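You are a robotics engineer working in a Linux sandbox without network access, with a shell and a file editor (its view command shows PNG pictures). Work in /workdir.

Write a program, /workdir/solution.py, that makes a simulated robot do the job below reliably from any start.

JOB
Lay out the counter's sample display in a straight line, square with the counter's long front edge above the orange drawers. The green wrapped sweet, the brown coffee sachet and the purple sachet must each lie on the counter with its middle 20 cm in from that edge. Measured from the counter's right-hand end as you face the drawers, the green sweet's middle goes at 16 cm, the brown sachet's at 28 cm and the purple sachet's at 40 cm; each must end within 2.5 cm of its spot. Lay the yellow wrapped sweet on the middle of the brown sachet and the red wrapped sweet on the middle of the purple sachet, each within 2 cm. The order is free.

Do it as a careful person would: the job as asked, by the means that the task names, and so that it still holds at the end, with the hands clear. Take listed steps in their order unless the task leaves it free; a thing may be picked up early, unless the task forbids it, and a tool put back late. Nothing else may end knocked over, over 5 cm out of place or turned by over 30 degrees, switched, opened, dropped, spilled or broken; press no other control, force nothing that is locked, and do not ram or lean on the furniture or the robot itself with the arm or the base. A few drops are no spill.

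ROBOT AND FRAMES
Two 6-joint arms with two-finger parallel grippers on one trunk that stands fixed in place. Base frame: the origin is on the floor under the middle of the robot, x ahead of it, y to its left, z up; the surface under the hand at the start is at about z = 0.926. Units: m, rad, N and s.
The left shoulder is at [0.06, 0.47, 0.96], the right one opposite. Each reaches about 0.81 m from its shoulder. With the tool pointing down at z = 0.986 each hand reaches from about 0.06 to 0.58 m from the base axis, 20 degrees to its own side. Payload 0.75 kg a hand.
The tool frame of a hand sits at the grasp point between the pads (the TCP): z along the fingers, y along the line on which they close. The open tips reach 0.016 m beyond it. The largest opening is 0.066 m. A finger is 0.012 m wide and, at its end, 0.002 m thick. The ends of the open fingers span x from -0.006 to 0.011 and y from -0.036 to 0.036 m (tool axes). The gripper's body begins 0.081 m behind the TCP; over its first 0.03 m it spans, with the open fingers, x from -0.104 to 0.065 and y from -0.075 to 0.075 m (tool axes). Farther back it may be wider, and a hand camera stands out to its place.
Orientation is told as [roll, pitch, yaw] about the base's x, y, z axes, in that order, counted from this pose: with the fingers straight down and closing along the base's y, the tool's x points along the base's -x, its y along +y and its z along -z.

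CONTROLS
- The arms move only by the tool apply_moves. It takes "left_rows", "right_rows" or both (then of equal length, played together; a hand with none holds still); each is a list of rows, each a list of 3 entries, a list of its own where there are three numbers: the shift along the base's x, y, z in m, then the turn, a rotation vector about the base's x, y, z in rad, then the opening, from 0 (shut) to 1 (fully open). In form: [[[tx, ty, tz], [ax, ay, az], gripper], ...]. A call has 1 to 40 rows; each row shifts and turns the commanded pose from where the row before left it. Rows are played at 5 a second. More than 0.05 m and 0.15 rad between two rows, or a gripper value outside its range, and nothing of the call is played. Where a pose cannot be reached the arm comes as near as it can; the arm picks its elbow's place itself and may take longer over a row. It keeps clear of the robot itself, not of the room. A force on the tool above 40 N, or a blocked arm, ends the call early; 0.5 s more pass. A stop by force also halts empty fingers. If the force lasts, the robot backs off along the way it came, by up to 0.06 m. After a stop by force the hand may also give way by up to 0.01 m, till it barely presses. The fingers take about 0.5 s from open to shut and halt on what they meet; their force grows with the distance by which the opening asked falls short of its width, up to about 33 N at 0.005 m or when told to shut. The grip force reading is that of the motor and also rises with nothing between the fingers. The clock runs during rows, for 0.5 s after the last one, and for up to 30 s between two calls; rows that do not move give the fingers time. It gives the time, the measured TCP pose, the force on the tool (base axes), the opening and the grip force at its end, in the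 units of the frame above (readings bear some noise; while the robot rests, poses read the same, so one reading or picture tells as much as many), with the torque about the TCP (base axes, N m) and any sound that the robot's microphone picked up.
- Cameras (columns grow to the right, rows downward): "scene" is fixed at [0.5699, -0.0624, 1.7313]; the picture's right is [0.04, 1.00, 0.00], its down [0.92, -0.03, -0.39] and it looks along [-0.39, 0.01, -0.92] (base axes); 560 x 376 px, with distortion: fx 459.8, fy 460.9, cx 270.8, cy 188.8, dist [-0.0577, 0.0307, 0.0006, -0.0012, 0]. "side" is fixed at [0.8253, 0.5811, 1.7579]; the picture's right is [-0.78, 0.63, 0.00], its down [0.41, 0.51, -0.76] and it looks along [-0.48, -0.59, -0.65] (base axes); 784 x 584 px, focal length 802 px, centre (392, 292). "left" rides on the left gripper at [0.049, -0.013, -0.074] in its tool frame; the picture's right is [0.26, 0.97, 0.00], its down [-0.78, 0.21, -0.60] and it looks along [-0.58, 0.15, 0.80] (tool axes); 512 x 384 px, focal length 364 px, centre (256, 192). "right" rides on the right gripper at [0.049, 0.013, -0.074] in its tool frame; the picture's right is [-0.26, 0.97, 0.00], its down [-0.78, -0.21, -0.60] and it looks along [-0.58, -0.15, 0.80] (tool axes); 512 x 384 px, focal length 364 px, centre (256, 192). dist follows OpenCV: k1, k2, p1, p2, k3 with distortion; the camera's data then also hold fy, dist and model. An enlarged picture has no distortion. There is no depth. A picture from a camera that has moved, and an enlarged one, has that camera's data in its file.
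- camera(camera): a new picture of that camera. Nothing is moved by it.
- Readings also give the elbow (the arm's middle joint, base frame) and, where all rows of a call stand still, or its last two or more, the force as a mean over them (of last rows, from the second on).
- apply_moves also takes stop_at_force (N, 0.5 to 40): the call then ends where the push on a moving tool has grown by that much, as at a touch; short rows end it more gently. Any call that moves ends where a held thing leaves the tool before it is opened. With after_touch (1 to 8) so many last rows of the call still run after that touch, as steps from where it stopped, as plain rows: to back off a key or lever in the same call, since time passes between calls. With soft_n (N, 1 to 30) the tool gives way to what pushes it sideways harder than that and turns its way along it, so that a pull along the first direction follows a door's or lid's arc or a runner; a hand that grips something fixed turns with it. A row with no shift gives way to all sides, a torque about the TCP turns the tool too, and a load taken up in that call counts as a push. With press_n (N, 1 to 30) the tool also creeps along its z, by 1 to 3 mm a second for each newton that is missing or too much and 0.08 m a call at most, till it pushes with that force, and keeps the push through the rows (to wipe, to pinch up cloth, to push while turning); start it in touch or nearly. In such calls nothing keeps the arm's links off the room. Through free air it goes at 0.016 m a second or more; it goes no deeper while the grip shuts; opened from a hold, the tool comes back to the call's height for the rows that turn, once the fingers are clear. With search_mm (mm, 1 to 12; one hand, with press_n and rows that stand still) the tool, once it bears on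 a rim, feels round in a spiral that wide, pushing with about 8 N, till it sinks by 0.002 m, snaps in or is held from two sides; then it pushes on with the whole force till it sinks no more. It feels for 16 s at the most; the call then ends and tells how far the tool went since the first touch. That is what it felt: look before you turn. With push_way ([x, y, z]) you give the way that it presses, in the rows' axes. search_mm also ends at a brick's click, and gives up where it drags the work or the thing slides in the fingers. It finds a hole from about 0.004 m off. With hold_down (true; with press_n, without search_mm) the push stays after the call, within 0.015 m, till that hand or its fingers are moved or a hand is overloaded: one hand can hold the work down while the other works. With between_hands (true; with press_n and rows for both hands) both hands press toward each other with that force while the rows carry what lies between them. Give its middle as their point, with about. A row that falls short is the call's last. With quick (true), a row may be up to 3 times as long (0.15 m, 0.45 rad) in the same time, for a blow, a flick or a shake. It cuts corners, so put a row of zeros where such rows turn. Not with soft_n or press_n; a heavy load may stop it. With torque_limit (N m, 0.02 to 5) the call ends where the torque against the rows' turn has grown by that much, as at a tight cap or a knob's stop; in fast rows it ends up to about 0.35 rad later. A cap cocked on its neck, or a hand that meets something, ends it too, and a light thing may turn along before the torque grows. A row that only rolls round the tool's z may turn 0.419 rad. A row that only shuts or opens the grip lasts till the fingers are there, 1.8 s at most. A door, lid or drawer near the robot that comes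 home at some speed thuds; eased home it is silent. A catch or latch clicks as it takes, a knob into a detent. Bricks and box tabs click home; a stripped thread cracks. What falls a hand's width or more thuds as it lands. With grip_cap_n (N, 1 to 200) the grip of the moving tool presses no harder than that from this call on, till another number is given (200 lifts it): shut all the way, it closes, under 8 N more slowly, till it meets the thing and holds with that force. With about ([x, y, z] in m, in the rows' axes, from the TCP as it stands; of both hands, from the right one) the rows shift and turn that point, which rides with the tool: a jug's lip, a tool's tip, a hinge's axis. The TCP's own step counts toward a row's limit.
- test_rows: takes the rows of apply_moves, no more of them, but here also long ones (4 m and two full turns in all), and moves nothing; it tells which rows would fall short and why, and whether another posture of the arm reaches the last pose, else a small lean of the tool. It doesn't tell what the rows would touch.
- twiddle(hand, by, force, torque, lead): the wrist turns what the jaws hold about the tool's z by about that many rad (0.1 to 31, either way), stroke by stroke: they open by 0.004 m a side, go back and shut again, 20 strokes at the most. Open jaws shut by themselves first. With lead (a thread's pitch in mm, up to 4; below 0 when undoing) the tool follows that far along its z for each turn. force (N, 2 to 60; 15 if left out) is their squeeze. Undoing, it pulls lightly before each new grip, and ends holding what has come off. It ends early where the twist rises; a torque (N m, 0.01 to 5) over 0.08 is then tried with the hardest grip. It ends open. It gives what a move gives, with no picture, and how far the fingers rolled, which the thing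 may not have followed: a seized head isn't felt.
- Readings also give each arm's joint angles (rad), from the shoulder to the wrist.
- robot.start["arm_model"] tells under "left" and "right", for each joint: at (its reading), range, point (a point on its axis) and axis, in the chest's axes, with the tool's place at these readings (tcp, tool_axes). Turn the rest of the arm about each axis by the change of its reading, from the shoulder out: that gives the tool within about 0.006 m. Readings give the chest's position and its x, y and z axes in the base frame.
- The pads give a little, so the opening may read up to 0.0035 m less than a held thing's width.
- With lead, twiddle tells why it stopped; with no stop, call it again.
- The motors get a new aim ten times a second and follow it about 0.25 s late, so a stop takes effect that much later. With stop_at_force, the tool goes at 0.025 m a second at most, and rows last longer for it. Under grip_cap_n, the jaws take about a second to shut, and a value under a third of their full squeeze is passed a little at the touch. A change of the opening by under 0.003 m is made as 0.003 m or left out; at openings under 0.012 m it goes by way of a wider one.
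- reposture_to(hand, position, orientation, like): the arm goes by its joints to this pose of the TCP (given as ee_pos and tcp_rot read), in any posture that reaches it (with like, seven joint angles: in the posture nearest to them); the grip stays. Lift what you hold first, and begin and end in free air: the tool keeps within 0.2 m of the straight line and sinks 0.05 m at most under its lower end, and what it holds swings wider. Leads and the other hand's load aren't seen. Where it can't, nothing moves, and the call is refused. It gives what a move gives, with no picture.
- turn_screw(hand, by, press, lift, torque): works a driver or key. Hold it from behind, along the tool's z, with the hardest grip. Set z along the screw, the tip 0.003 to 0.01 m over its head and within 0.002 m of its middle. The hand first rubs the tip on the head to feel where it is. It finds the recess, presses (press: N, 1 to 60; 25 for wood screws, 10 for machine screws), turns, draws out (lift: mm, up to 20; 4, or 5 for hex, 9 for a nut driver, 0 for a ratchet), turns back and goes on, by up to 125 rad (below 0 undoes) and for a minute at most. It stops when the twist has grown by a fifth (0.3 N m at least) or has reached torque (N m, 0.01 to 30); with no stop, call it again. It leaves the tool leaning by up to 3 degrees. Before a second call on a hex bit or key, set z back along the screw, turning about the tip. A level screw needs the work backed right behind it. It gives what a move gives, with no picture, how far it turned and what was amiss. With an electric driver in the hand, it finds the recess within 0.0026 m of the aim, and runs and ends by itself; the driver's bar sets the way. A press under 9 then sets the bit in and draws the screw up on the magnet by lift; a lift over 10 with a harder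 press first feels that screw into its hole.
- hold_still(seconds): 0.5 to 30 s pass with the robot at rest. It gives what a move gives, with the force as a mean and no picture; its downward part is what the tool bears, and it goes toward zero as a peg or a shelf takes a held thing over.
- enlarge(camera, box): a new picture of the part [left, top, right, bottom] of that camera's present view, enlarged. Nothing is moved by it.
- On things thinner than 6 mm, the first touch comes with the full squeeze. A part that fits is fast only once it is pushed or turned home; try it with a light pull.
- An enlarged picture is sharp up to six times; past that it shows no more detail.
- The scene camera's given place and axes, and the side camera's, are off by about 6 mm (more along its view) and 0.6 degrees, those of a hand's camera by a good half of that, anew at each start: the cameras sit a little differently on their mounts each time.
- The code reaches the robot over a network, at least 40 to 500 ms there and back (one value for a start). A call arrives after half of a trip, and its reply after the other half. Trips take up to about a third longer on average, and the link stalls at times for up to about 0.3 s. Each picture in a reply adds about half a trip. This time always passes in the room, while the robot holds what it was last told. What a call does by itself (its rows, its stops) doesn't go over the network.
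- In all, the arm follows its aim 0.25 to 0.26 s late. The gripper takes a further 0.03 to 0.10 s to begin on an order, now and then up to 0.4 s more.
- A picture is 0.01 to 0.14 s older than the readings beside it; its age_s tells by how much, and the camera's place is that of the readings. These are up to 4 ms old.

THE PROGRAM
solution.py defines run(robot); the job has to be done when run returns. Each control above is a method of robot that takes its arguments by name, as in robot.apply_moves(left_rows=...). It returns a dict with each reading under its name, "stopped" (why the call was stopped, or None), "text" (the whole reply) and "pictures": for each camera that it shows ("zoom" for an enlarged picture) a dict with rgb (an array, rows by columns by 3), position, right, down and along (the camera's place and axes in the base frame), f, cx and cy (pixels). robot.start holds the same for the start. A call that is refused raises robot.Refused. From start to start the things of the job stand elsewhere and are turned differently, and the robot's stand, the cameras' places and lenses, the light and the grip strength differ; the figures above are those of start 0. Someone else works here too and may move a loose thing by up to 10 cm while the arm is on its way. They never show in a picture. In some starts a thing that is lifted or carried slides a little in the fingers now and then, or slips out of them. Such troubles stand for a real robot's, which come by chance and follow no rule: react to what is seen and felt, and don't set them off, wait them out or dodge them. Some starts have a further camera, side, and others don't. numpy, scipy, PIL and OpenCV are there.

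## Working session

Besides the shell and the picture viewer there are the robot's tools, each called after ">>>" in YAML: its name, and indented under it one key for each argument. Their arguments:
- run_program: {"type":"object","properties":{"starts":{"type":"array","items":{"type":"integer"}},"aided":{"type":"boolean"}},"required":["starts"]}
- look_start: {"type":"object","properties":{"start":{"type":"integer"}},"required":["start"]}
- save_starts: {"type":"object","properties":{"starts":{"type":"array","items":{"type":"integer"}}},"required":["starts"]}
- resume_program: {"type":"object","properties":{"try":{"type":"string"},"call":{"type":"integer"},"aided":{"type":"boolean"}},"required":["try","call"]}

Start 0 reads:
time: 0.0
left_ee_pos: [0.2697, 0.1075, 1.0891]
left_tcp_rot: [0.012, 0.007, 0.0]
left_ft_force: [-0.5, -0.5, 0.0]
left_moment: [-0.05, 0.01, 0.02]
left_gripper_width: 0.0661
left_grasp_force: 0.1
left_joint angles: [1.045, 0.227, 0.0, 1.176, 0.002, 1.752, 1.045]
left_elbow: [0.1231, 0.3609, 1.2391]
right_ee_pos: [0.2653, -0.1171, 1.0901]
right_tcp_rot: [-0.009, 0.003, 0.0]
right_ft_force: [0.0, -0.6, 0.1]
right_moment: [0.03, -0.01, 0.0]
right_gripper_width: 0.0661
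right_grasp_force: 0.2
right_joint angles: [1.044, 0.185, 0.0, 1.23, 0.0, 1.737, 1.044]
right_elbow: [0.1169, -0.372, 1.2441]
chest position: [0.0001, 0.0, 0.96]
chest axes: [[1.0, -0.0002, 0.0], [0.0002, 1.0, 0.0], [0.0, 0.0, 1.0]]
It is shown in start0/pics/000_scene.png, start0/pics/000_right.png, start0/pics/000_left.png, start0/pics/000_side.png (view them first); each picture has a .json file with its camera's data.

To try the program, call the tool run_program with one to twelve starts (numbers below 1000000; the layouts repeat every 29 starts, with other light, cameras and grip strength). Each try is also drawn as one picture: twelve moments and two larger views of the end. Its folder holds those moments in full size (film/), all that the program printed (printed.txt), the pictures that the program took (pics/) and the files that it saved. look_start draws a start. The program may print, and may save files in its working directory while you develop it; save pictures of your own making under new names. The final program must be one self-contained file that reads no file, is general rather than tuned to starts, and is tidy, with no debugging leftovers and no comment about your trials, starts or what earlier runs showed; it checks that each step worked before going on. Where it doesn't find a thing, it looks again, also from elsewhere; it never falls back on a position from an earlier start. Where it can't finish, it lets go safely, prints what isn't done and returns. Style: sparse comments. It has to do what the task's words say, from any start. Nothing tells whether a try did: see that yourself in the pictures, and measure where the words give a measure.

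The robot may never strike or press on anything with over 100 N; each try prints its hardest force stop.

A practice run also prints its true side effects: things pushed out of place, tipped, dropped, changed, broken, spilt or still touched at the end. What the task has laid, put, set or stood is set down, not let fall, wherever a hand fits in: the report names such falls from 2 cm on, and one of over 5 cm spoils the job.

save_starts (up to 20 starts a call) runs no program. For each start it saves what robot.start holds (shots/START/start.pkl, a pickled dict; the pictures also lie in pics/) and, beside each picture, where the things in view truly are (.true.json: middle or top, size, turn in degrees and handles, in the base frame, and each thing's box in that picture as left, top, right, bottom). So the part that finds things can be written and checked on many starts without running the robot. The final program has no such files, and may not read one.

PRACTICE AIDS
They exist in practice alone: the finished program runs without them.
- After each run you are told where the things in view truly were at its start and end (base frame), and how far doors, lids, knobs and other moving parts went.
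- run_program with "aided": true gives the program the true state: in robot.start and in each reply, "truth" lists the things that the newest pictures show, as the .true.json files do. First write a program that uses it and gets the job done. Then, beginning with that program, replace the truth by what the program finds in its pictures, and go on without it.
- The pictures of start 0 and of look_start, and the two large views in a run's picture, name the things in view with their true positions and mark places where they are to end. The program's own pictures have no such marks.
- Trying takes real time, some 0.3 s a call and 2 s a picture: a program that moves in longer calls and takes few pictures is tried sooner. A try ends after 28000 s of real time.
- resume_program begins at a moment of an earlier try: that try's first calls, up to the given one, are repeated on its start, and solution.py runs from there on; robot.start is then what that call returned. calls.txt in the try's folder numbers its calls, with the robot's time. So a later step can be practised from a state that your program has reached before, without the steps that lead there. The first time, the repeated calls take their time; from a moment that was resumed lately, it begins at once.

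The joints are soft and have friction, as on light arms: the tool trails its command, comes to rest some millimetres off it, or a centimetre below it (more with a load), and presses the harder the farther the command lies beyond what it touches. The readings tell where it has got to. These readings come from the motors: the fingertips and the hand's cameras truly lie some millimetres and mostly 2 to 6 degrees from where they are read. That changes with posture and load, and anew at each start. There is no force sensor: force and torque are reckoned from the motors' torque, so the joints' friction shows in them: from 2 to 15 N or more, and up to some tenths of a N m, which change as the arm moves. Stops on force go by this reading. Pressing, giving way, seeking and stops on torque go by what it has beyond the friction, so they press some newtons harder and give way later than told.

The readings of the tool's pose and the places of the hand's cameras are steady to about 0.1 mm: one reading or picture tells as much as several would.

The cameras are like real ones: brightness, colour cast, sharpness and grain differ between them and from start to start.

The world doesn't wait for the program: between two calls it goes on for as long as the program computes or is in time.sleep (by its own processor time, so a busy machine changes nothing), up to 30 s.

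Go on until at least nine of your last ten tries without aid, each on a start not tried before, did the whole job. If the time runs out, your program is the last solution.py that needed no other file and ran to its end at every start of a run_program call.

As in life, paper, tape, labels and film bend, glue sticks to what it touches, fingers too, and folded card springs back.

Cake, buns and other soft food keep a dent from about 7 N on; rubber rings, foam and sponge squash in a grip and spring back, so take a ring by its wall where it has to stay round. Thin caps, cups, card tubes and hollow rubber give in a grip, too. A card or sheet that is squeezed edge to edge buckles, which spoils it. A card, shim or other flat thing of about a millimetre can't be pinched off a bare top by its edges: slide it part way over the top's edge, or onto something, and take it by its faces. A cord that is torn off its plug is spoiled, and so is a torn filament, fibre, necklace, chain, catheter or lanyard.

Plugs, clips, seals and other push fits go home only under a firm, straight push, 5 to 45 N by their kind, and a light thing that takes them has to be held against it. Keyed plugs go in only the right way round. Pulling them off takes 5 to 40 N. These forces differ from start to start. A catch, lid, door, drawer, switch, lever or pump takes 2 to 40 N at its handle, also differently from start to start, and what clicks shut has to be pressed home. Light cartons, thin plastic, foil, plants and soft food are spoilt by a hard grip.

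```bash
cd /workdir; ls -laR . | head -50; cat start0/pics/*.json; nproc; python3 -c "import cv2,scipy,numpy;print(cv2.__version__,scipy.__version__,numpy.__version__)"; pip list 2>/dev/null
```

```text
.:
total 16
drwxr-xr-x  4 agent agent 4096 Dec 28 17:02 .
drwxr-xr-x 22 root  root  4096 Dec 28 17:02 ..
drwxr-xr-x  2 agent agent 4096 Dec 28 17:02 pics
drwxr-xr-x  3 agent agent 4096 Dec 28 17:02 start0

./pics:
total 8
drwxr-xr-x 2 agent agent 4096 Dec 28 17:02 .
drwxr-xr-x 4 agent agent 4096 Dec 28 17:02 ..

./start0:
total 12
drwxr-xr-x 3 agent agent 4096 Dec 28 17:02 .
drwxr-xr-x 4 agent agent 4096 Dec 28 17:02 ..
drwxr-xr-x 2 agent agent 4096 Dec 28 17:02 pics

./start0/pics:
total 1560
drwxr-xr-x 2 agent agent   4096 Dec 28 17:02 .
drwxr-xr-x 3 agent agent   4096 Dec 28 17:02 ..
-rw-r--r-- 1 agent agent    195 Jan  1  1970 000_left.json
-rw-r--r-- 1 agent agent 310507 Jan  1  1970 000_left.png
-rw-r--r-- 1 agent agent    200 Jan  1  1970 000_right.json
-rw-r--r-- 1 agent agent 274812 Jan  1  1970 000_right.png
-rw-r--r-- 1 agent agent    277 Jan  1  1970 000_scene.json
-rw-r--r-- 1 agent agent 280047 Jan  1  1970 000_scene.png
-rw-r--r-- 1 agent agent    197 Jan  1  1970 000_side.json
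-rw-r--r-- 1 agent agent 699491 Jan  1  1970 000_side.png
{"position": [0.2221, 0.0934, 1.1632], "right": [-0.2567, 0.9664, 0.013], "down": [0.7802, 0.1992, 0.593], "along": [0.5705, 0.1623, -0.8051], "f": 363.8, "cx": 256.0, "cy": 192.0, "age_s": 0.04}{"position": [0.218, -0.1037, 1.1639], "right": [0.2554, 0.9668, -0.0113], "down": [0.7786, -0.1987, 0.5952], "along": [0.5731, -0.1607, -0.8035], "f": 363.8, "cx": 256.0, "cy": 192.0, "age_s": 0.043}{"position": [0.5699, -0.0624, 1.7313], "right": [0.0371, 0.9993, 0.0], "down": [0.9196, -0.0341, -0.3914], "along": [-0.3911, 0.0145, -0.9202], "f": 459.8, "cx": 270.8, "cy": 188.8, "fy": 460.9, "dist": [-0.0577, 0.0307, 0.0006, -0.0012, 0], "model": "radial", "age_s": 0.088}{"position": [0.8253, 0.5811, 1.7579], "right": [-0.7767, 0.6299, 0.0], "down": [0.4115, 0.5074, -0.7571], "along": [-0.4769, -0.5881, -0.6533], "f": 802.3, "cx": 392.0, "cy": 292.0, "age_s": 0.09}2
4.12.0 1.16.1 2.3.5
```

View /workdir/start0/pics/000_scene.png

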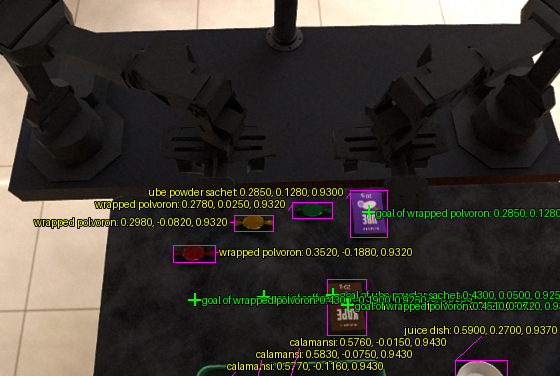

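View /workdir/start0/pics/000_side.png

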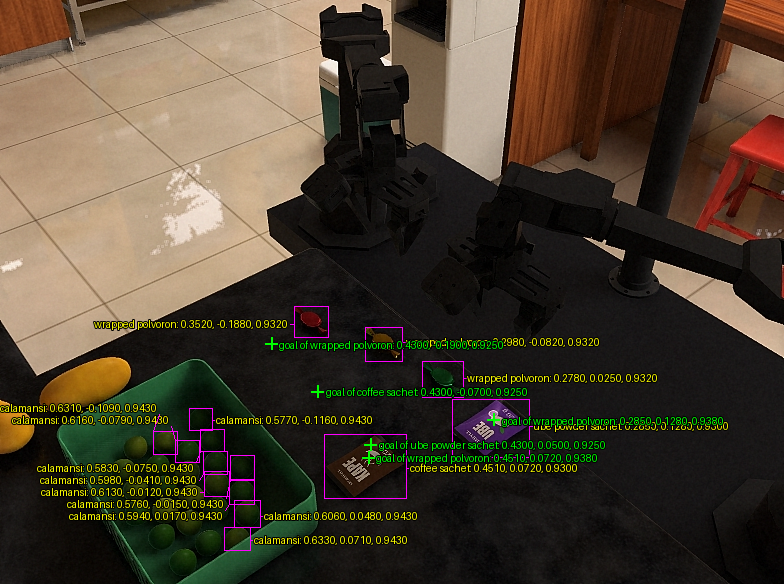

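View /workdir/start0/pics/000_left.png

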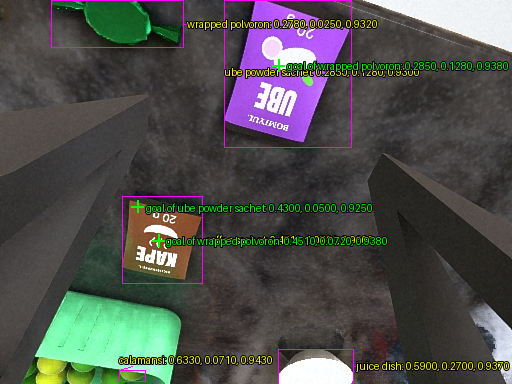

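View /workdir/start0/pics/000_right.png

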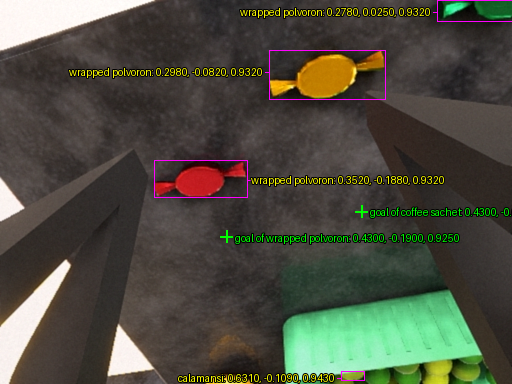

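>>> save_starts:
  starts: [0,1,2,3,4,5,6,7,8,9,10,11,12,13,14,15,16,17,18,19]

```text
shots/0: start.pkl, pics/000_scene.true.json, pics/000_right.true.json, pics/000_left.true.json, pics/000_side.true.json
shots/1: start.pkl, pics/000_scene.true.json, pics/000_right.true.json, pics/000_left.true.json, pics/000_side.true.json
shots/2: start.pkl, pics/000_scene.true.json, pics/000_right.true.json, pics/000_left.true.json, pics/000_side.true.json
shots/3: start.pkl, pics/000_scene.true.json, pics/000_right.true.json, pics/000_left.true.json, pics/000_side.true.json
shots/4: start.pkl, pics/000_scene.true.json, pics/000_right.true.json, pics/000_left.true.json, pics/000_side.true.json
shots/5: start.pkl, pics/000_scene.true.json, pics/000_right.true.json, pics/000_left.true.json, pics/000_side.true.json
shots/6: start.pkl, pics/000_scene.true.json, pics/000_right.true.json, pics/000_left.true.json, pics/000_side.true.json
shots/7: start.pkl, pics/000_scene.true.json, pics/000_right.true.json, pics/000_left.true.json, pics/000_side.true.json
shots/8: start.pkl, pics/000_scene.true.json, pics/000_right.true.json, pics/000_left.true.json, pics/000_side.true.json
shots/9: start.pkl, pics/000_scene.true.json, pics/000_right.true.json, pics/000_left.true.json, pics/000_side.true.json
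shots/10: start.pkl, pics/000_scene.true.json, pics/000_right.true.json, pics/000_left.true.json, pics/000_side.true.json
shots/11: start.pkl, pics/000_scene.true.json, pics/000_right.true.json, pics/000_left.true.json, pics/000_side.true.json
shots/12: start.pkl, pics/000_scene.true.json, pics/000_right.true.json, pics/000_left.true.json, pics/000_side.true.json
shots/13: start.pkl, pics/000_scene.true.json, pics/000_right.true.json, pics/000_left.true.json, pics/000_side.true.json
shots/14: start.pkl, pics/000_scene.true.json, pics/000_right.true.json, pics/000_left.true.json, pics/000_side.true.json
shots/15: start.pkl, pics/000_scene.true.json, pics/000_right.true.json, pics/000_left.true.json, pics/000_side.true.json
shots/16: start.pkl, pics/000_scene.true.json, pics/000_right.true.json, pics/000_left.true.json, pics/000_side.true.json
shots/17: start.pkl, pics/000_scene.true.json, pics/000_right.true.json, pics/000_left.true.json, pics/000_side.true.json
shots/18: start.pkl, pics/000_scene.true.json, pics/000_right.true.json, pics/000_left.true.json, pics/000_side.true.json
shots/19: start.pkl, pics/000_scene.true.json, pics/000_right.true.json, pics/000_left.true.json, pics/000_side.true.json
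```

```bash
cd /workdir; ls shots/0 shots/0/pics shots/1/pics; cat shots/0/pics/000_scene.true.json; echo; python3 -c "
import pickle
d=pickle.load(open('shots/0/start.pkl','rb'))
for k,v in d.items():
    if k=='pictures':
        for c,p in v.items(): print(c,{a:(b if a!='rgb' else b.shape) for a,b in p.items()})
    else: print(k,repr(v))
"
```

```text
shots/0:
pics
start.pkl

shots/0/pics:
000_left.json
000_left.png
000_left.true.json
000_right.json
000_right.png
000_right.true.json
000_scene.json
000_scene.png
000_scene.true.json
000_side.json
000_side.png
000_side.true.json

shots/1/pics:
000_left.json
000_left.png
000_left.true.json
000_right.json
000_right.png
000_right.true.json
000_scene.json
000_scene.png
000_scene.true.json
000_side.json
000_side.png
000_side.true.json
{"time_s": 0.0, "things": [{"name": "coffee sachet", "centre": [0.451, 0.072, 0.93], "size": [0.055, 0.083, 0.009], "yaw": -90.0, "tilt": 0, "foot_top_z": [0.925, 0.935], "box": [327, 279, 366, 335]}, {"name": "ube powder sachet", "centre": [0.285, 0.128, 0.93], "size": [0.055, 0.083, 0.009], "yaw": -90.0, "tilt": 0, "foot_top_z": [0.925, 0.935], "box": [350, 190, 387, 237]}, {"name": "wrapped polvoron", "centre": [0.278, 0.025, 0.932], "size": [0.066, 0.026, 0.013], "yaw": -90.0, "tilt": 0, "foot_top_z": [0.925, 0.938], "box": [292, 202, 332, 218]}, {"name": "wrapped polvoron", "centre": [0.298, -0.082, 0.932], "size": [0.066, 0.026, 0.013], "yaw": -90.0, "tilt": 0, "foot_top_z": [0.925, 0.938], "box": [234, 215, 273, 231]}, {"name": "wrapped polvoron", "centre": [0.352, -0.188, 0.932], "size": [0.066, 0.026, 0.013], "yaw": -90.0, "tilt": 0, "foot_top_z": [0.925, 0.938], "box": [173, 245, 215, 262]}, {"name": "calamansi", "centre": [0.577, -0.116, 0.943], "size": [0.03, 0.03, 0.026], "yaw":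 -137.0, "tilt": 0, "foot_top_z": [0.929, 0.956], "box": [227, 381, 244, 387]}, {"name": "calamansi", "centre": [0.583, -0.075, 0.943], "size": [0.03, 0.03, 0.026], "yaw": 57.0, "tilt": 0, "foot_top_z": [0.929, 0.956], "box": [256, 384, 267, 387]}, {"name": "calamansi", "centre": [0.576, -0.015, 0.943], "size": [0.03, 0.03, 0.026], "yaw": -75.0, "tilt": 0, "foot_top_z": [0.929, 0.956], "box": [290, 378, 309, 387]}, {"name": "calamansi", "centre": [0.594, 0.017, 0.943], "size": [0.03, 0.03, 0.026], "yaw": 105.0, "tilt": 0, "foot_top_z": [0.929, 0.956]}, {"name": "calamansi", "centre": [0.598, -0.041, 0.943], "size": [0.03, 0.03, 0.026], "yaw": -124.0, "tilt": 0, "foot_top_z": [0.929, 0.956]}, {"name": "calamansi", "centre": [0.606, 0.048, 0.943], "size": [0.03, 0.03, 0.026], "yaw": 157.0, "tilt": 0, "foot_top_z": [0.929, 0.956]}, {"name": "calamansi", "centre": [0.616, -0.079, 0.943], "size": [0.03, 0.03, 0.026], "yaw": -139.0, "tilt": 0, "foot_top_z": [0.929, 0.956]}, {"name": "juice dish", "centre": [0.59, 0.27, 0.937], "size": [0.084, 0.084, 0.024], "yaw": -90.0, "tilt": 0, "foot_top_z": [0.925, 0.949], "box": [455, 360, 507, 386]}, {"name": "calamansi", "centre": [0.613, -0.012, 0.943], "size": [0.03, 0.03, 0.026], "yaw": -169.0, "tilt": 0, "foot_top_z": [0.929, 0.956]}, {"name": "calamansi", "centre": [0.633, 0.071, 0.943], "size": [0.03, 0.03, 0.026], "yaw": 60.0, "tilt": 0, "foot_top_z": [0.929, 0.956]}, {"name": "calamansi", "centre": [0.631, -0.109, 0.943], "size": [0.03, 0.03, 0.026], "yaw": -4.0, "tilt": 0, "foot_top_z": [0.929, 0.956]}]}
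stopped None
text 'time: 0.0\nleft_ee_pos: [0.2697, 0.1075, 1.0891]\nleft_tcp_rot: [0.012, 0.007, 0.0]\nleft_ft_force: [-0.5, -0.5, 0.0]\nleft_moment: [-0.05, 0.01, 0.02]\nleft_gripper_width: 0.0661\nleft_grasp_force: 0.1\nleft_joint angles: [1.045, 0.227, 0.0, 1.176, 0.002, 1.752, 1.045]\nleft_elbow: [0.1231, 0.3609, 1.2391]\nright_ee_pos: [0.2653, -0.1171, 1.0901]\nright_tcp_rot: [-0.009, 0.003, 0.0]\nright_ft_force: [0.0, -0.6, 0.1]\nright_moment: [0.03, -0.01, 0.0]\nright_gripper_width: 0.0661\nright_grasp_force: 0.2\nright_joint angles: [1.044, 0.185, 0.0, 1.23, 0.0, 1.737, 1.044]\nright_elbow: [0.1169, -0.372, 1.2441]\nchest position: [0.0001, 0.0, 0.96]\nchest axes: [[1.0, -0.0002, 0.0], [0.0002, 1.0, 0.0], [0.0, 0.0, 1.0]]'
time 0.0
left_ee_pos [0.2697, 0.1075, 1.0891]
left_tcp_rot [0.012, 0.007, 0.0]
left_ft_force [-0.5, -0.5, 0.0]
left_moment [-0.05, 0.01, 0.02]
left_gripper_width 0.0661
left_grasp_force 0.1
left_joint angles [1.045, 0.227, 0.0, 1.176, 0.002, 1.752, 1.045]
left_elbow [0.1231, 0.3609, 1.2391]
right_ee_pos [0.2653, -0.1171, 1.0901]
right_tcp_rot [-0.009, 0.003, 0.0]
right_ft_force [0.0, -0.6, 0.1]
right_moment [0.03, -0.01, 0.0]
right_gripper_width 0.0661
right_grasp_force 0.2
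right_joint angles [1.044, 0.185, 0.0, 1.23, 0.0, 1.737, 1.044]
right_elbow [0.1169, -0.372, 1.2441]
chest position [0.0001, 0.0, 0.96]
chest axes [[1.0, -0.0002, 0.0], [0.0002, 1.0, 0.0], [0.0, 0.0, 1.0]]
scene {'position': array([ 0.5699, -0.0624,  1.7313]), 'right': array([0.0371, 0.9993, 0.    ]), 'down': array([ 0.9196, -0.0341, -0.3914]), 'along': array([-0.3911,  0.0145, -0.9202]), 'f': 459.8, 'cx': 270.8, 'cy': 188.8, 'fy': 460.9, 'dist': array([-0.0577,  0.0307,  0.0006, -0.0012,  0.    ]), 'model': 'radial', 'age_s': 0.088, 'rgb': (376, 560, 3)}
right {'position': array([ 0.218 , -0.1037,  1.1639]), 'right': array([ 0.2554,  0.9668, -0.0113]), 'down': array([ 0.7786, -0.1987,  0.5952]), 'along': array([ 0.5731, -0.1607, -0.8035]), 'f': 363.8, 'cx': 256.0, 'cy': 192.0, 'age_s': 0.043, 'rgb': (384, 512, 3)}
left {'position': array([0.2221, 0.0934, 1.1632]), 'right': array([-0.2567,  0.9664,  0.013 ]), 'down': array([0.7802, 0.1992, 0.593 ]), 'along': array([ 0.5705,  0.1623, -0.8051]), 'f': 363.8, 'cx': 256.0, 'cy': 192.0, 'age_s': 0.04, 'rgb': (384, 512, 3)}
side {'position': array([0.8253, 0.5811, 1.7579]), 'right': array([-0.7767,  0.6299,  0.    ]), 'down': array([ 0.4115,  0.5074, -0.7571]), 'along': array([-0.4769, -0.5881, -0.6533]), 'f': 802.3, 'cx': 392.0, 'cy': 292.0, 'age_s': 0.09, 'rgb': (584, 784, 3)}
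arm_model {'left': {'at': [1.04563, 0.22759, 0.0, 1.176, 0.00087, 1.75249, 1.04458], 'range': [[-3.05433, 3.05433], [-1.81514, 1.22173], [0.0, 0.0], [0.03491, 3.10669], [-3.05433, 3.05433], [-1.8326, 2.19911], [-3.05433, 3.05433]], 'point': [[0.06, 0.47, -0.048], [0.06, 0.47, 0.0], [0.06, 0.47, 0.0], [0.123, 0.3612, 0.2788], [0.2219, 0.1906, 0.3121], [0.2713, 0.1053, 0.3288], [0.2705, 0.1066, 0.224]], 'axis': [[0.0, 0.0, -1.0], [0.8652, 0.5014, 0.0], [0.0, 0.0, 0.0], [0.8652, 0.5014, 0.0], [-0.4944, 0.8532, -0.1665], [0.8653, 0.5012, -0.0009], [0.0081, -0.012, 0.9999]], 'slides': [False, False, False, False, False, False, False], 'tcp': [0.2698, 0.1077, 0.129], 'tool_axes': [[-1.0, 0.0003, 0.0073], [0.0004, 0.9999, 0.012], [-0.0073, 0.012, -0.9999]]}, 'right': {'at': [1.04388, 0.18535, 0.0, 1.23116, -0.0007, 1.73573, 1.04353], 'range': [[-3.05433, 3.05433], [-1.81514, 1.22173], [0.0, 0.0], [0.03491, 3.10669], [-3.05433, 3.05433], [-1.8326, 2.19911], [-3.05433, 3.05433]], 'point': [[0.06, -0.47, -0.0481], [0.06, -0.47, 0.0], [0.06, -0.47, 0.0], [0.1172, -0.3716, 0.2839], [0.2166, -0.2008, 0.3146], [0.2663, -0.1154, 0.33], [0.2658, -0.1164, 0.2252]], 'axis': [[0.0, 0.0, 1.0], [-0.8644, 0.5028, 0.0], [0.0, 0.0, 0.0], [-0.8644, 0.5028, 0.0], [0.4968, 0.8541, 0.1537], [-0.8643, 0.5029, -0.0007], [-0.0048, -0.0096, -0.9999]], 'slides': [False, False, False, False, False, False, False], 'tcp': [0.2654, -0.1173, 0.1302], 'tool_axes': [[-1.0, 0.0005, 0.004], [0.0004, 1.0, -0.0096], [-0.004, -0.0096, -0.9999]]}}
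```

>>> save_starts:
  starts: [20,21,22,23,24,25,26,27,28,29,30,31,32,33,34,35,36,37,38,39]

```text
shots/20: start.pkl, pics/000_scene.true.json, pics/000_right.true.json, pics/000_left.true.json, pics/000_side.true.json
shots/21: start.pkl, pics/000_scene.true.json, pics/000_right.true.json, pics/000_left.true.json, pics/000_side.true.json
shots/22: start.pkl, pics/000_scene.true.json, pics/000_right.true.json, pics/000_left.true.json, pics/000_side.true.json
shots/23: start.pkl, pics/000_scene.true.json, pics/000_right.true.json, pics/000_left.true.json, pics/000_side.true.json
shots/24: start.pkl, pics/000_scene.true.json, pics/000_right.true.json, pics/000_left.true.json, pics/000_side.true.json
shots/25: start.pkl, pics/000_scene.true.json, pics/000_right.true.json, pics/000_left.true.json, pics/000_side.true.json
shots/26: start.pkl, pics/000_scene.true.json, pics/000_right.true.json, pics/000_left.true.json, pics/000_side.true.json
shots/27: start.pkl, pics/000_scene.true.json, pics/000_right.true.json, pics/000_left.true.json, pics/000_side.true.json
shots/28: start.pkl, pics/000_scene.true.json, pics/000_right.true.json, pics/000_left.true.json, pics/000_side.true.json
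shots/29: start.pkl, pics/000_scene.true.json, pics/000_right.true.json, pics/000_left.true.json, pics/000_side.true.json
shots/30: start.pkl, pics/000_scene.true.json, pics/000_right.true.json, pics/000_left.true.json, pics/000_side.true.json
shots/31: start.pkl, pics/000_scene.true.json, pics/000_right.true.json, pics/000_left.true.json, pics/000_side.true.json
shots/32: start.pkl, pics/000_scene.true.json, pics/000_right.true.json, pics/000_left.true.json, pics/000_side.true.json
shots/33: start.pkl, pics/000_scene.true.json, pics/000_right.true.json, pics/000_left.true.json, pics/000_side.true.json
shots/34: start.pkl, pics/000_scene.true.json, pics/000_right.true.json, pics/000_left.true.json, pics/000_side.true.json
shots/35: start.pkl, pics/000_scene.true.json, pics/000_right.true.json, pics/000_left.true.json, pics/000_side.true.json
shots/36: start.pkl, pics/000_scene.true.json, pics/000_right.true.json, pics/000_left.true.json, pics/000_side.true.json
shots/37: start.pkl, pics/000_scene.true.json, pics/000_right.true.json, pics/000_left.true.json, pics/000_side.true.json
shots/38: start.pkl, pics/000_scene.true.json, pics/000_right.true.json, pics/000_left.true.json, pics/000_side.true.json
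shots/39: start.pkl, pics/000_scene.true.json, pics/000_right.true.json, pics/000_left.true.json, pics/000_side.true.json
```

```bash
cd /workdir; mkdir -p dev out; cat > dev/mont.py <<'E'
import pickle,sys,numpy as np,cv2
def load(s): return pickle.load(open(f'/workdir/shots/{s}/start.pkl','rb'))
def mont(ims,cols):
    h=max(i.shape[0] for i in ims); w=max(i.shape[1] for i in ims)
    rows=(len(ims)+cols-1)//cols
    M=np.zeros((rows*h,cols*w,3),np.uint8)
    for k,i in enumerate(ims):
        M[k//cols*h:k//cols*h+i.shape[0],k%cols*w:k%cols*w+i.shape[1]]=i
    return M
def lab(im,t):
    im=np.ascontiguousarray(im).copy(); cv2.putText(im,str(t),(5,18),0,0.6,(0,255,255),2); return im
def gam(im,g=0.55): return (255*(im/255.)**g).astype(np.uint8)
def save(n,im): cv2.imwrite('/workdir/out/'+n,im[...,::-1])
if __name__=='__main__':
    for a in range(0,36,12):
        save(f'scene{a}.png',mont([lab(gam(load(s)['pictures']['scene']['rgb']),s) for s in range(a,a+12)],3))
    for s in range(40):
        d=load(s); p=d['pictures']
        print(s,list(p),p['scene']['position'],p['scene']['along'],p['scene']['f'],p['scene']['rgb'].shape,d['left_ee_pos'],d['right_ee_pos'],p['left']['f'],p['left'].get('dist'), p.get('side',{}).get('position'))
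E
python3 dev/mont.py
```

```text
0 ['scene', 'right', 'left', 'side'] [ 0.5699 -0.0624  1.7313] [-0.3911  0.0145 -0.9202] 459.8 (376, 560, 3) [0.2697, 0.1075, 1.0891] [0.2653, -0.1171, 1.0901] 363.8 None [0.8253 0.5811 1.7579]
1 ['scene', 'right', 'left', 'side'] [0.4394 0.0663 1.7934] [-0.2069 -0.1298 -0.9697] 461.3 (376, 560, 3) [0.2762, 0.0888, 1.0891] [0.3132, -0.1659, 1.1154] 363.8 None [ 0.7622 -0.432   1.9499]
2 ['scene', 'right', 'left', 'side'] [0.1518 0.0244 2.2016] [ 0.1001 -0.0494 -0.9937] 485.3 (376, 560, 3) [0.2832, 0.0633, 1.0891] [0.3021, -0.1848, 1.09] 363.8 None [ 0.9075 -0.7662  1.6659]
3 ['scene', 'right', 'left', 'side'] [0.0496 0.1713 2.0349] [ 0.2489 -0.0152 -0.9684] 399.7 (376, 560, 3) [0.3565, 0.6834, 1.0762] [0.3139, -0.164, 1.0903] 363.8 None [0.4352 0.9849 1.6079]
4 ['scene', 'right', 'left', 'side'] [0.1722 0.3295 2.1428] [ 0.0656 -0.311  -0.9481] 485.3 (376, 560, 3) [0.2867, 0.0472, 1.0878] [0.3024, -0.1835, 1.0905] 363.8 None [ 0.7517 -0.2361  1.6155]
5 ['scene', 'right', 'left', 'side'] [ 0.4187 -0.0228  1.8162] [-0.1673  0.0288 -0.9855] 429.9 (376, 560, 3) [0.2725, 0.0999, 1.0895] [0.2735, -0.0968, 1.0896] 363.8 None [ 1.1091 -0.3828  1.6692]
6 ['scene', 'right', 'left', 'side'] [ 0.3531 -0.3397  2.1747] [-0.0452  0.2252 -0.9733] 485.3 (376, 560, 3) [0.2783, 0.0822, 1.0898] [0.3096, -0.1724, 1.0902] 363.8 None [ 0.7907 -0.4112  1.5631]
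7 ['scene', 'right', 'left', 'side'] [ 0.3754 -0.0664  1.8189] [-0.1943  0.0094 -0.9809] 462.0 (376, 560, 3) [0.2876, 0.0418, 1.088] [0.3475, -0.2327, 1.0898] 363.8 None [ 0.7409 -0.4846  1.4353]
8 ['scene', 'right', 'left', 'side'] [0.607  0.1009 1.8292] [-0.3964 -0.0871 -0.9139] 451.5 (376, 560, 3) [0.2962, 0.1946, 1.1333] [0.272, -0.1004, 1.0888] 363.8 None [ 1.2747 -0.0259  1.6809]
9 ['scene', 'right', 'left', 'side'] [0.4223 0.1381 2.0681] [-0.0712 -0.194  -0.9784] 485.3 (376, 560, 3) [0.3548, 0.6857, 1.0772] [0.3165, -0.1586, 1.0895] 363.8 None [0.1302 0.9091 1.7274]
10 ['scene', 'right', 'left', 'side'] [0.3863 0.4299 2.0731] [-0.107  -0.3757 -0.9205] 485.3 (376, 560, 3) [0.2653, 0.1167, 1.0895] [0.2746, -0.0938, 1.0893] 363.8 None [ 0.8514 -0.1244  1.4707]
11 ['scene', 'right', 'left', 'side'] [0.4887 0.2506 1.8018] [-0.1544 -0.3291 -0.9316] 416.8 (376, 560, 3) [0.2789, 0.0815, 1.0894] [0.3133, -0.1646, 1.0905] 363.8 None [ 0.6249 -0.5256  1.578 ]
12 ['scene', 'right', 'left', 'side'] [0.4421 0.1082 1.8242] [-0.1567 -0.2458 -0.9566] 485.3 (376, 560, 3) [0.2788, 0.0822, 1.0896] [0.3468, -0.2331, 1.09] 363.8 None [ 0.8783 -0.3737  1.52  ]
13 ['scene', 'right', 'left', 'side'] [0.5098 0.1078 1.9874] [-0.1886 -0.1679 -0.9676] 485.3 (376, 560, 3) [0.3342, 0.7106, 1.078] [0.2652, -0.1168, 1.0903] 363.8 None [0.9415 0.513  1.728 ]
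14 ['scene', 'right', 'left', 'side'] [0.4414 0.185  1.8248] [-0.2216 -0.239  -0.9454] 359.0 (376, 560, 3) [0.2774, 0.0862, 1.0897] [0.3009, -0.187, 1.133] 363.8 None [ 0.8485 -0.3336  1.489 ]
15 ['scene', 'right', 'left', 'side'] [0.25   0.2577 2.1751] [-0.0113 -0.2179 -0.9759] 485.3 (376, 560, 3) [0.2842, 0.0591, 1.0888] [0.3017, -0.186, 1.0907] 363.8 None [0.9009 0.094  1.4536]
16 ['scene', 'right', 'left', 'side'] [0.1744 0.0133 1.8569] [ 0.109  -0.1291 -0.9856] 453.1 (376, 560, 3) [0.2797, 0.0777, 1.0886] [0.3093, -0.1725, 1.0902] 363.8 None [0.9532 0.1925 1.9285]
17 ['scene', 'right', 'left', 'side'] [0.4059 0.1478 1.7778] [-0.171  -0.2799 -0.9447] 434.0 (376, 560, 3) [0.2771, 0.0844, 1.0893] [0.3115, -0.1693, 1.0902] 363.8 None [1.1468 0.1167 1.6987]
18 ['scene', 'right', 'left', 'side'] [ 0.3476 -0.2736  1.8552] [-0.0291  0.2662 -0.9635] 457.1 (376, 560, 3) [0.2745, 0.0945, 1.0896] [0.2752, -0.0913, 1.0895] 363.8 None [1.0034 0.1475 1.5151]
19 ['scene', 'right', 'left', 'side'] [0.3924 0.1731 2.0426] [-0.1103 -0.2342 -0.9659] 485.3 (376, 560, 3) [0.346, 0.6966, 1.0781] [0.2631, -0.1232, 1.0897] 363.8 None [ 0.9291 -0.3419  1.5682]
20 ['scene', 'right', 'left', 'side'] [0.4529 0.0254 1.912 ] [-0.1413 -0.0946 -0.9854] 485.3 (376, 560, 3) [0.3145, 0.1633, 1.0894] [0.2684, -0.1096, 1.0895] 363.8 None [ 0.7772 -0.5366  2.0255]
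21 ['scene', 'right', 'left', 'side'] [0.5278 0.1236 2.1401] [-0.2138 -0.2381 -0.9474] 485.3 (376, 560, 3) [0.2815, 0.0721, 1.089] [0.2979, -0.1919, 1.1156] 363.8 None [ 0.8172 -0.467   1.9692]
22 ['scene', 'right', 'left', 'side'] [0.4273 0.3056 2.042 ] [-0.0681 -0.3058 -0.9497] 485.3 (376, 560, 3) [0.3463, 0.6964, 1.0755] [0.3004, -0.1881, 1.0903] 363.8 None [1.0945 0.5929 1.5849]
23 ['scene', 'right', 'left', 'side'] [0.3697 0.0189 1.8096] [-0.0854 -0.1577 -0.9838] 452.5 (376, 560, 3) [0.2835, 0.062, 1.0889] [0.3222, -0.2672, 1.0911] 363.8 None [0.8665 0.2212 1.4399]
24 ['scene', 'right', 'left', 'side'] [0.483  0.0285 2.192 ] [-0.1809 -0.0724 -0.9808] 485.3 (376, 560, 3) [0.2717, 0.1034, 1.0897] [0.3106, -0.1697, 1.0901] 363.8 None [1.008  0.3907 1.8403]
25 ['scene', 'right', 'left', 'side'] [0.391  0.102  1.8738] [-0.1207 -0.1917 -0.974 ] 441.9 (376, 560, 3) [0.2833, 0.064, 1.0884] [0.3431, -0.2401, 1.0907] 363.8 None [0.9537 0.1041 1.4976]
26 ['scene', 'right', 'left', 'side'] [0.449  0.2187 2.19  ] [-0.1778 -0.1679 -0.9696] 485.3 (376, 560, 3) [0.2743, 0.0943, 1.0889] [0.3116, -0.1682, 1.1329] 363.8 None [0.8694 0.2974 1.4906]
27 ['scene', 'right', 'left', 'side'] [0.3627 0.1867 1.8309] [-0.0878 -0.2753 -0.9573] 413.3 (376, 560, 3) [0.2857, 0.0502, 1.0891] [0.2919, -0.2016, 1.1449] 363.8 None [ 0.7878 -0.4495  1.5313]
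28 ['scene', 'right', 'left', 'side'] [ 0.5261 -0.0342  1.8293] [-0.3026 -0.0777 -0.9499] 467.8 (376, 560, 3) [0.2795, 0.0773, 1.0891] [0.319, -0.2713, 1.0909] 363.8 None [-0.3291 -0.4472  1.4808]
29 ['scene', 'right', 'left', 'side'] [ 0.4481 -0.0139  1.7703] [-0.2324 -0.0846 -0.9689] 428.7 (376, 560, 3) [0.2674, 0.1145, 1.1139] [0.3106, -0.171, 1.0908] 363.8 None [0.3522 0.5452 1.4815]
30 ['scene', 'right', 'left', 'side'] [0.2271 0.3858 2.0147] [ 0.0522 -0.3611 -0.9311] 485.3 (376, 560, 3) [0.3297, 0.716, 1.0815] [0.2729, -0.098, 1.0899] 363.8 None [0.5428 0.8536 1.76  ]
31 ['scene', 'right', 'left', 'side'] [ 0.5246 -0.1383  1.8081] [-0.3424  0.1362 -0.9296] 419.6 (376, 560, 3) [0.2846, 0.0575, 1.0892] [0.2994, -0.1892, 1.091] 363.8 None [ 1.1371 -0.5078  1.6248]
32 ['scene', 'right', 'left', 'side'] [0.0774 0.2042 2.0408] [ 0.1937 -0.2846 -0.9389] 485.3 (376, 560, 3) [0.3566, 0.6835, 1.0764] [0.3136, -0.1649, 1.0899] 363.8 None [0.9779 0.4778 1.6862]
33 ['scene', 'right', 'left', 'side'] [ 0.3922 -0.1195  2.1841] [-0.121   0.0442 -0.9917] 485.3 (376, 560, 3) [0.2869, 0.0462, 1.0879] [0.2966, -0.1932, 1.0906] 363.8 None [0.7607 0.1286 1.6362]
34 ['scene', 'right', 'left', 'side'] [ 0.4225 -0.0456  2.169 ] [-0.1181  0.0334 -0.9924] 485.3 (376, 560, 3) [0.2617, 0.1255, 1.0898] [0.2678, -0.1114, 1.0898] 363.8 None [ 0.4612 -0.4764  1.591 ]
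35 ['scene', 'right', 'left', 'side'] [0.2467 0.1781 2.1992] [ 0.048  -0.2022 -0.9782] 485.3 (376, 560, 3) [0.2879, 0.0365, 1.0888] [0.3331, -0.2534, 1.0903] 363.8 None [ 0.8334 -0.1684  1.6427]
36 ['scene', 'right', 'left', 'side'] [ 0.3477 -0.0479  1.8237] [-0.1682 -0.0319 -0.9852] 412.4 (376, 560, 3) [0.2878, 0.0388, 1.0875] [0.3431, -0.2392, 1.0901] 363.8 None [ 0.7093 -0.4479  1.513 ]
37 ['scene', 'right', 'left', 'side'] [0.5591 0.028  1.8483] [-0.3522  0.0108 -0.9359] 485.3 (376, 560, 3) [0.2617, 0.1257, 1.0907] [0.2752, -0.0927, 1.0888] 363.8 None [0.7375 0.5626 1.5413]
38 ['scene', 'right', 'left', 'side'] [0.4928 0.0979 1.8398] [-0.2029 -0.2552 -0.9454] 485.3 (376, 560, 3) [0.2692, 0.1093, 1.0895] [0.2646, -0.1187, 1.0897] 363.8 None [ 0.5524 -0.69    1.9959]
39 ['scene', 'right', 'left', 'side'] [0.464  0.2909 2.1057] [-0.1768 -0.2748 -0.9451] 485.3 (376, 560, 3) [0.2737, 0.0952, 1.0892] [0.2644, -0.1195, 1.0897] 363.8 None [ 0.7337 -0.2039  1.5778]
```

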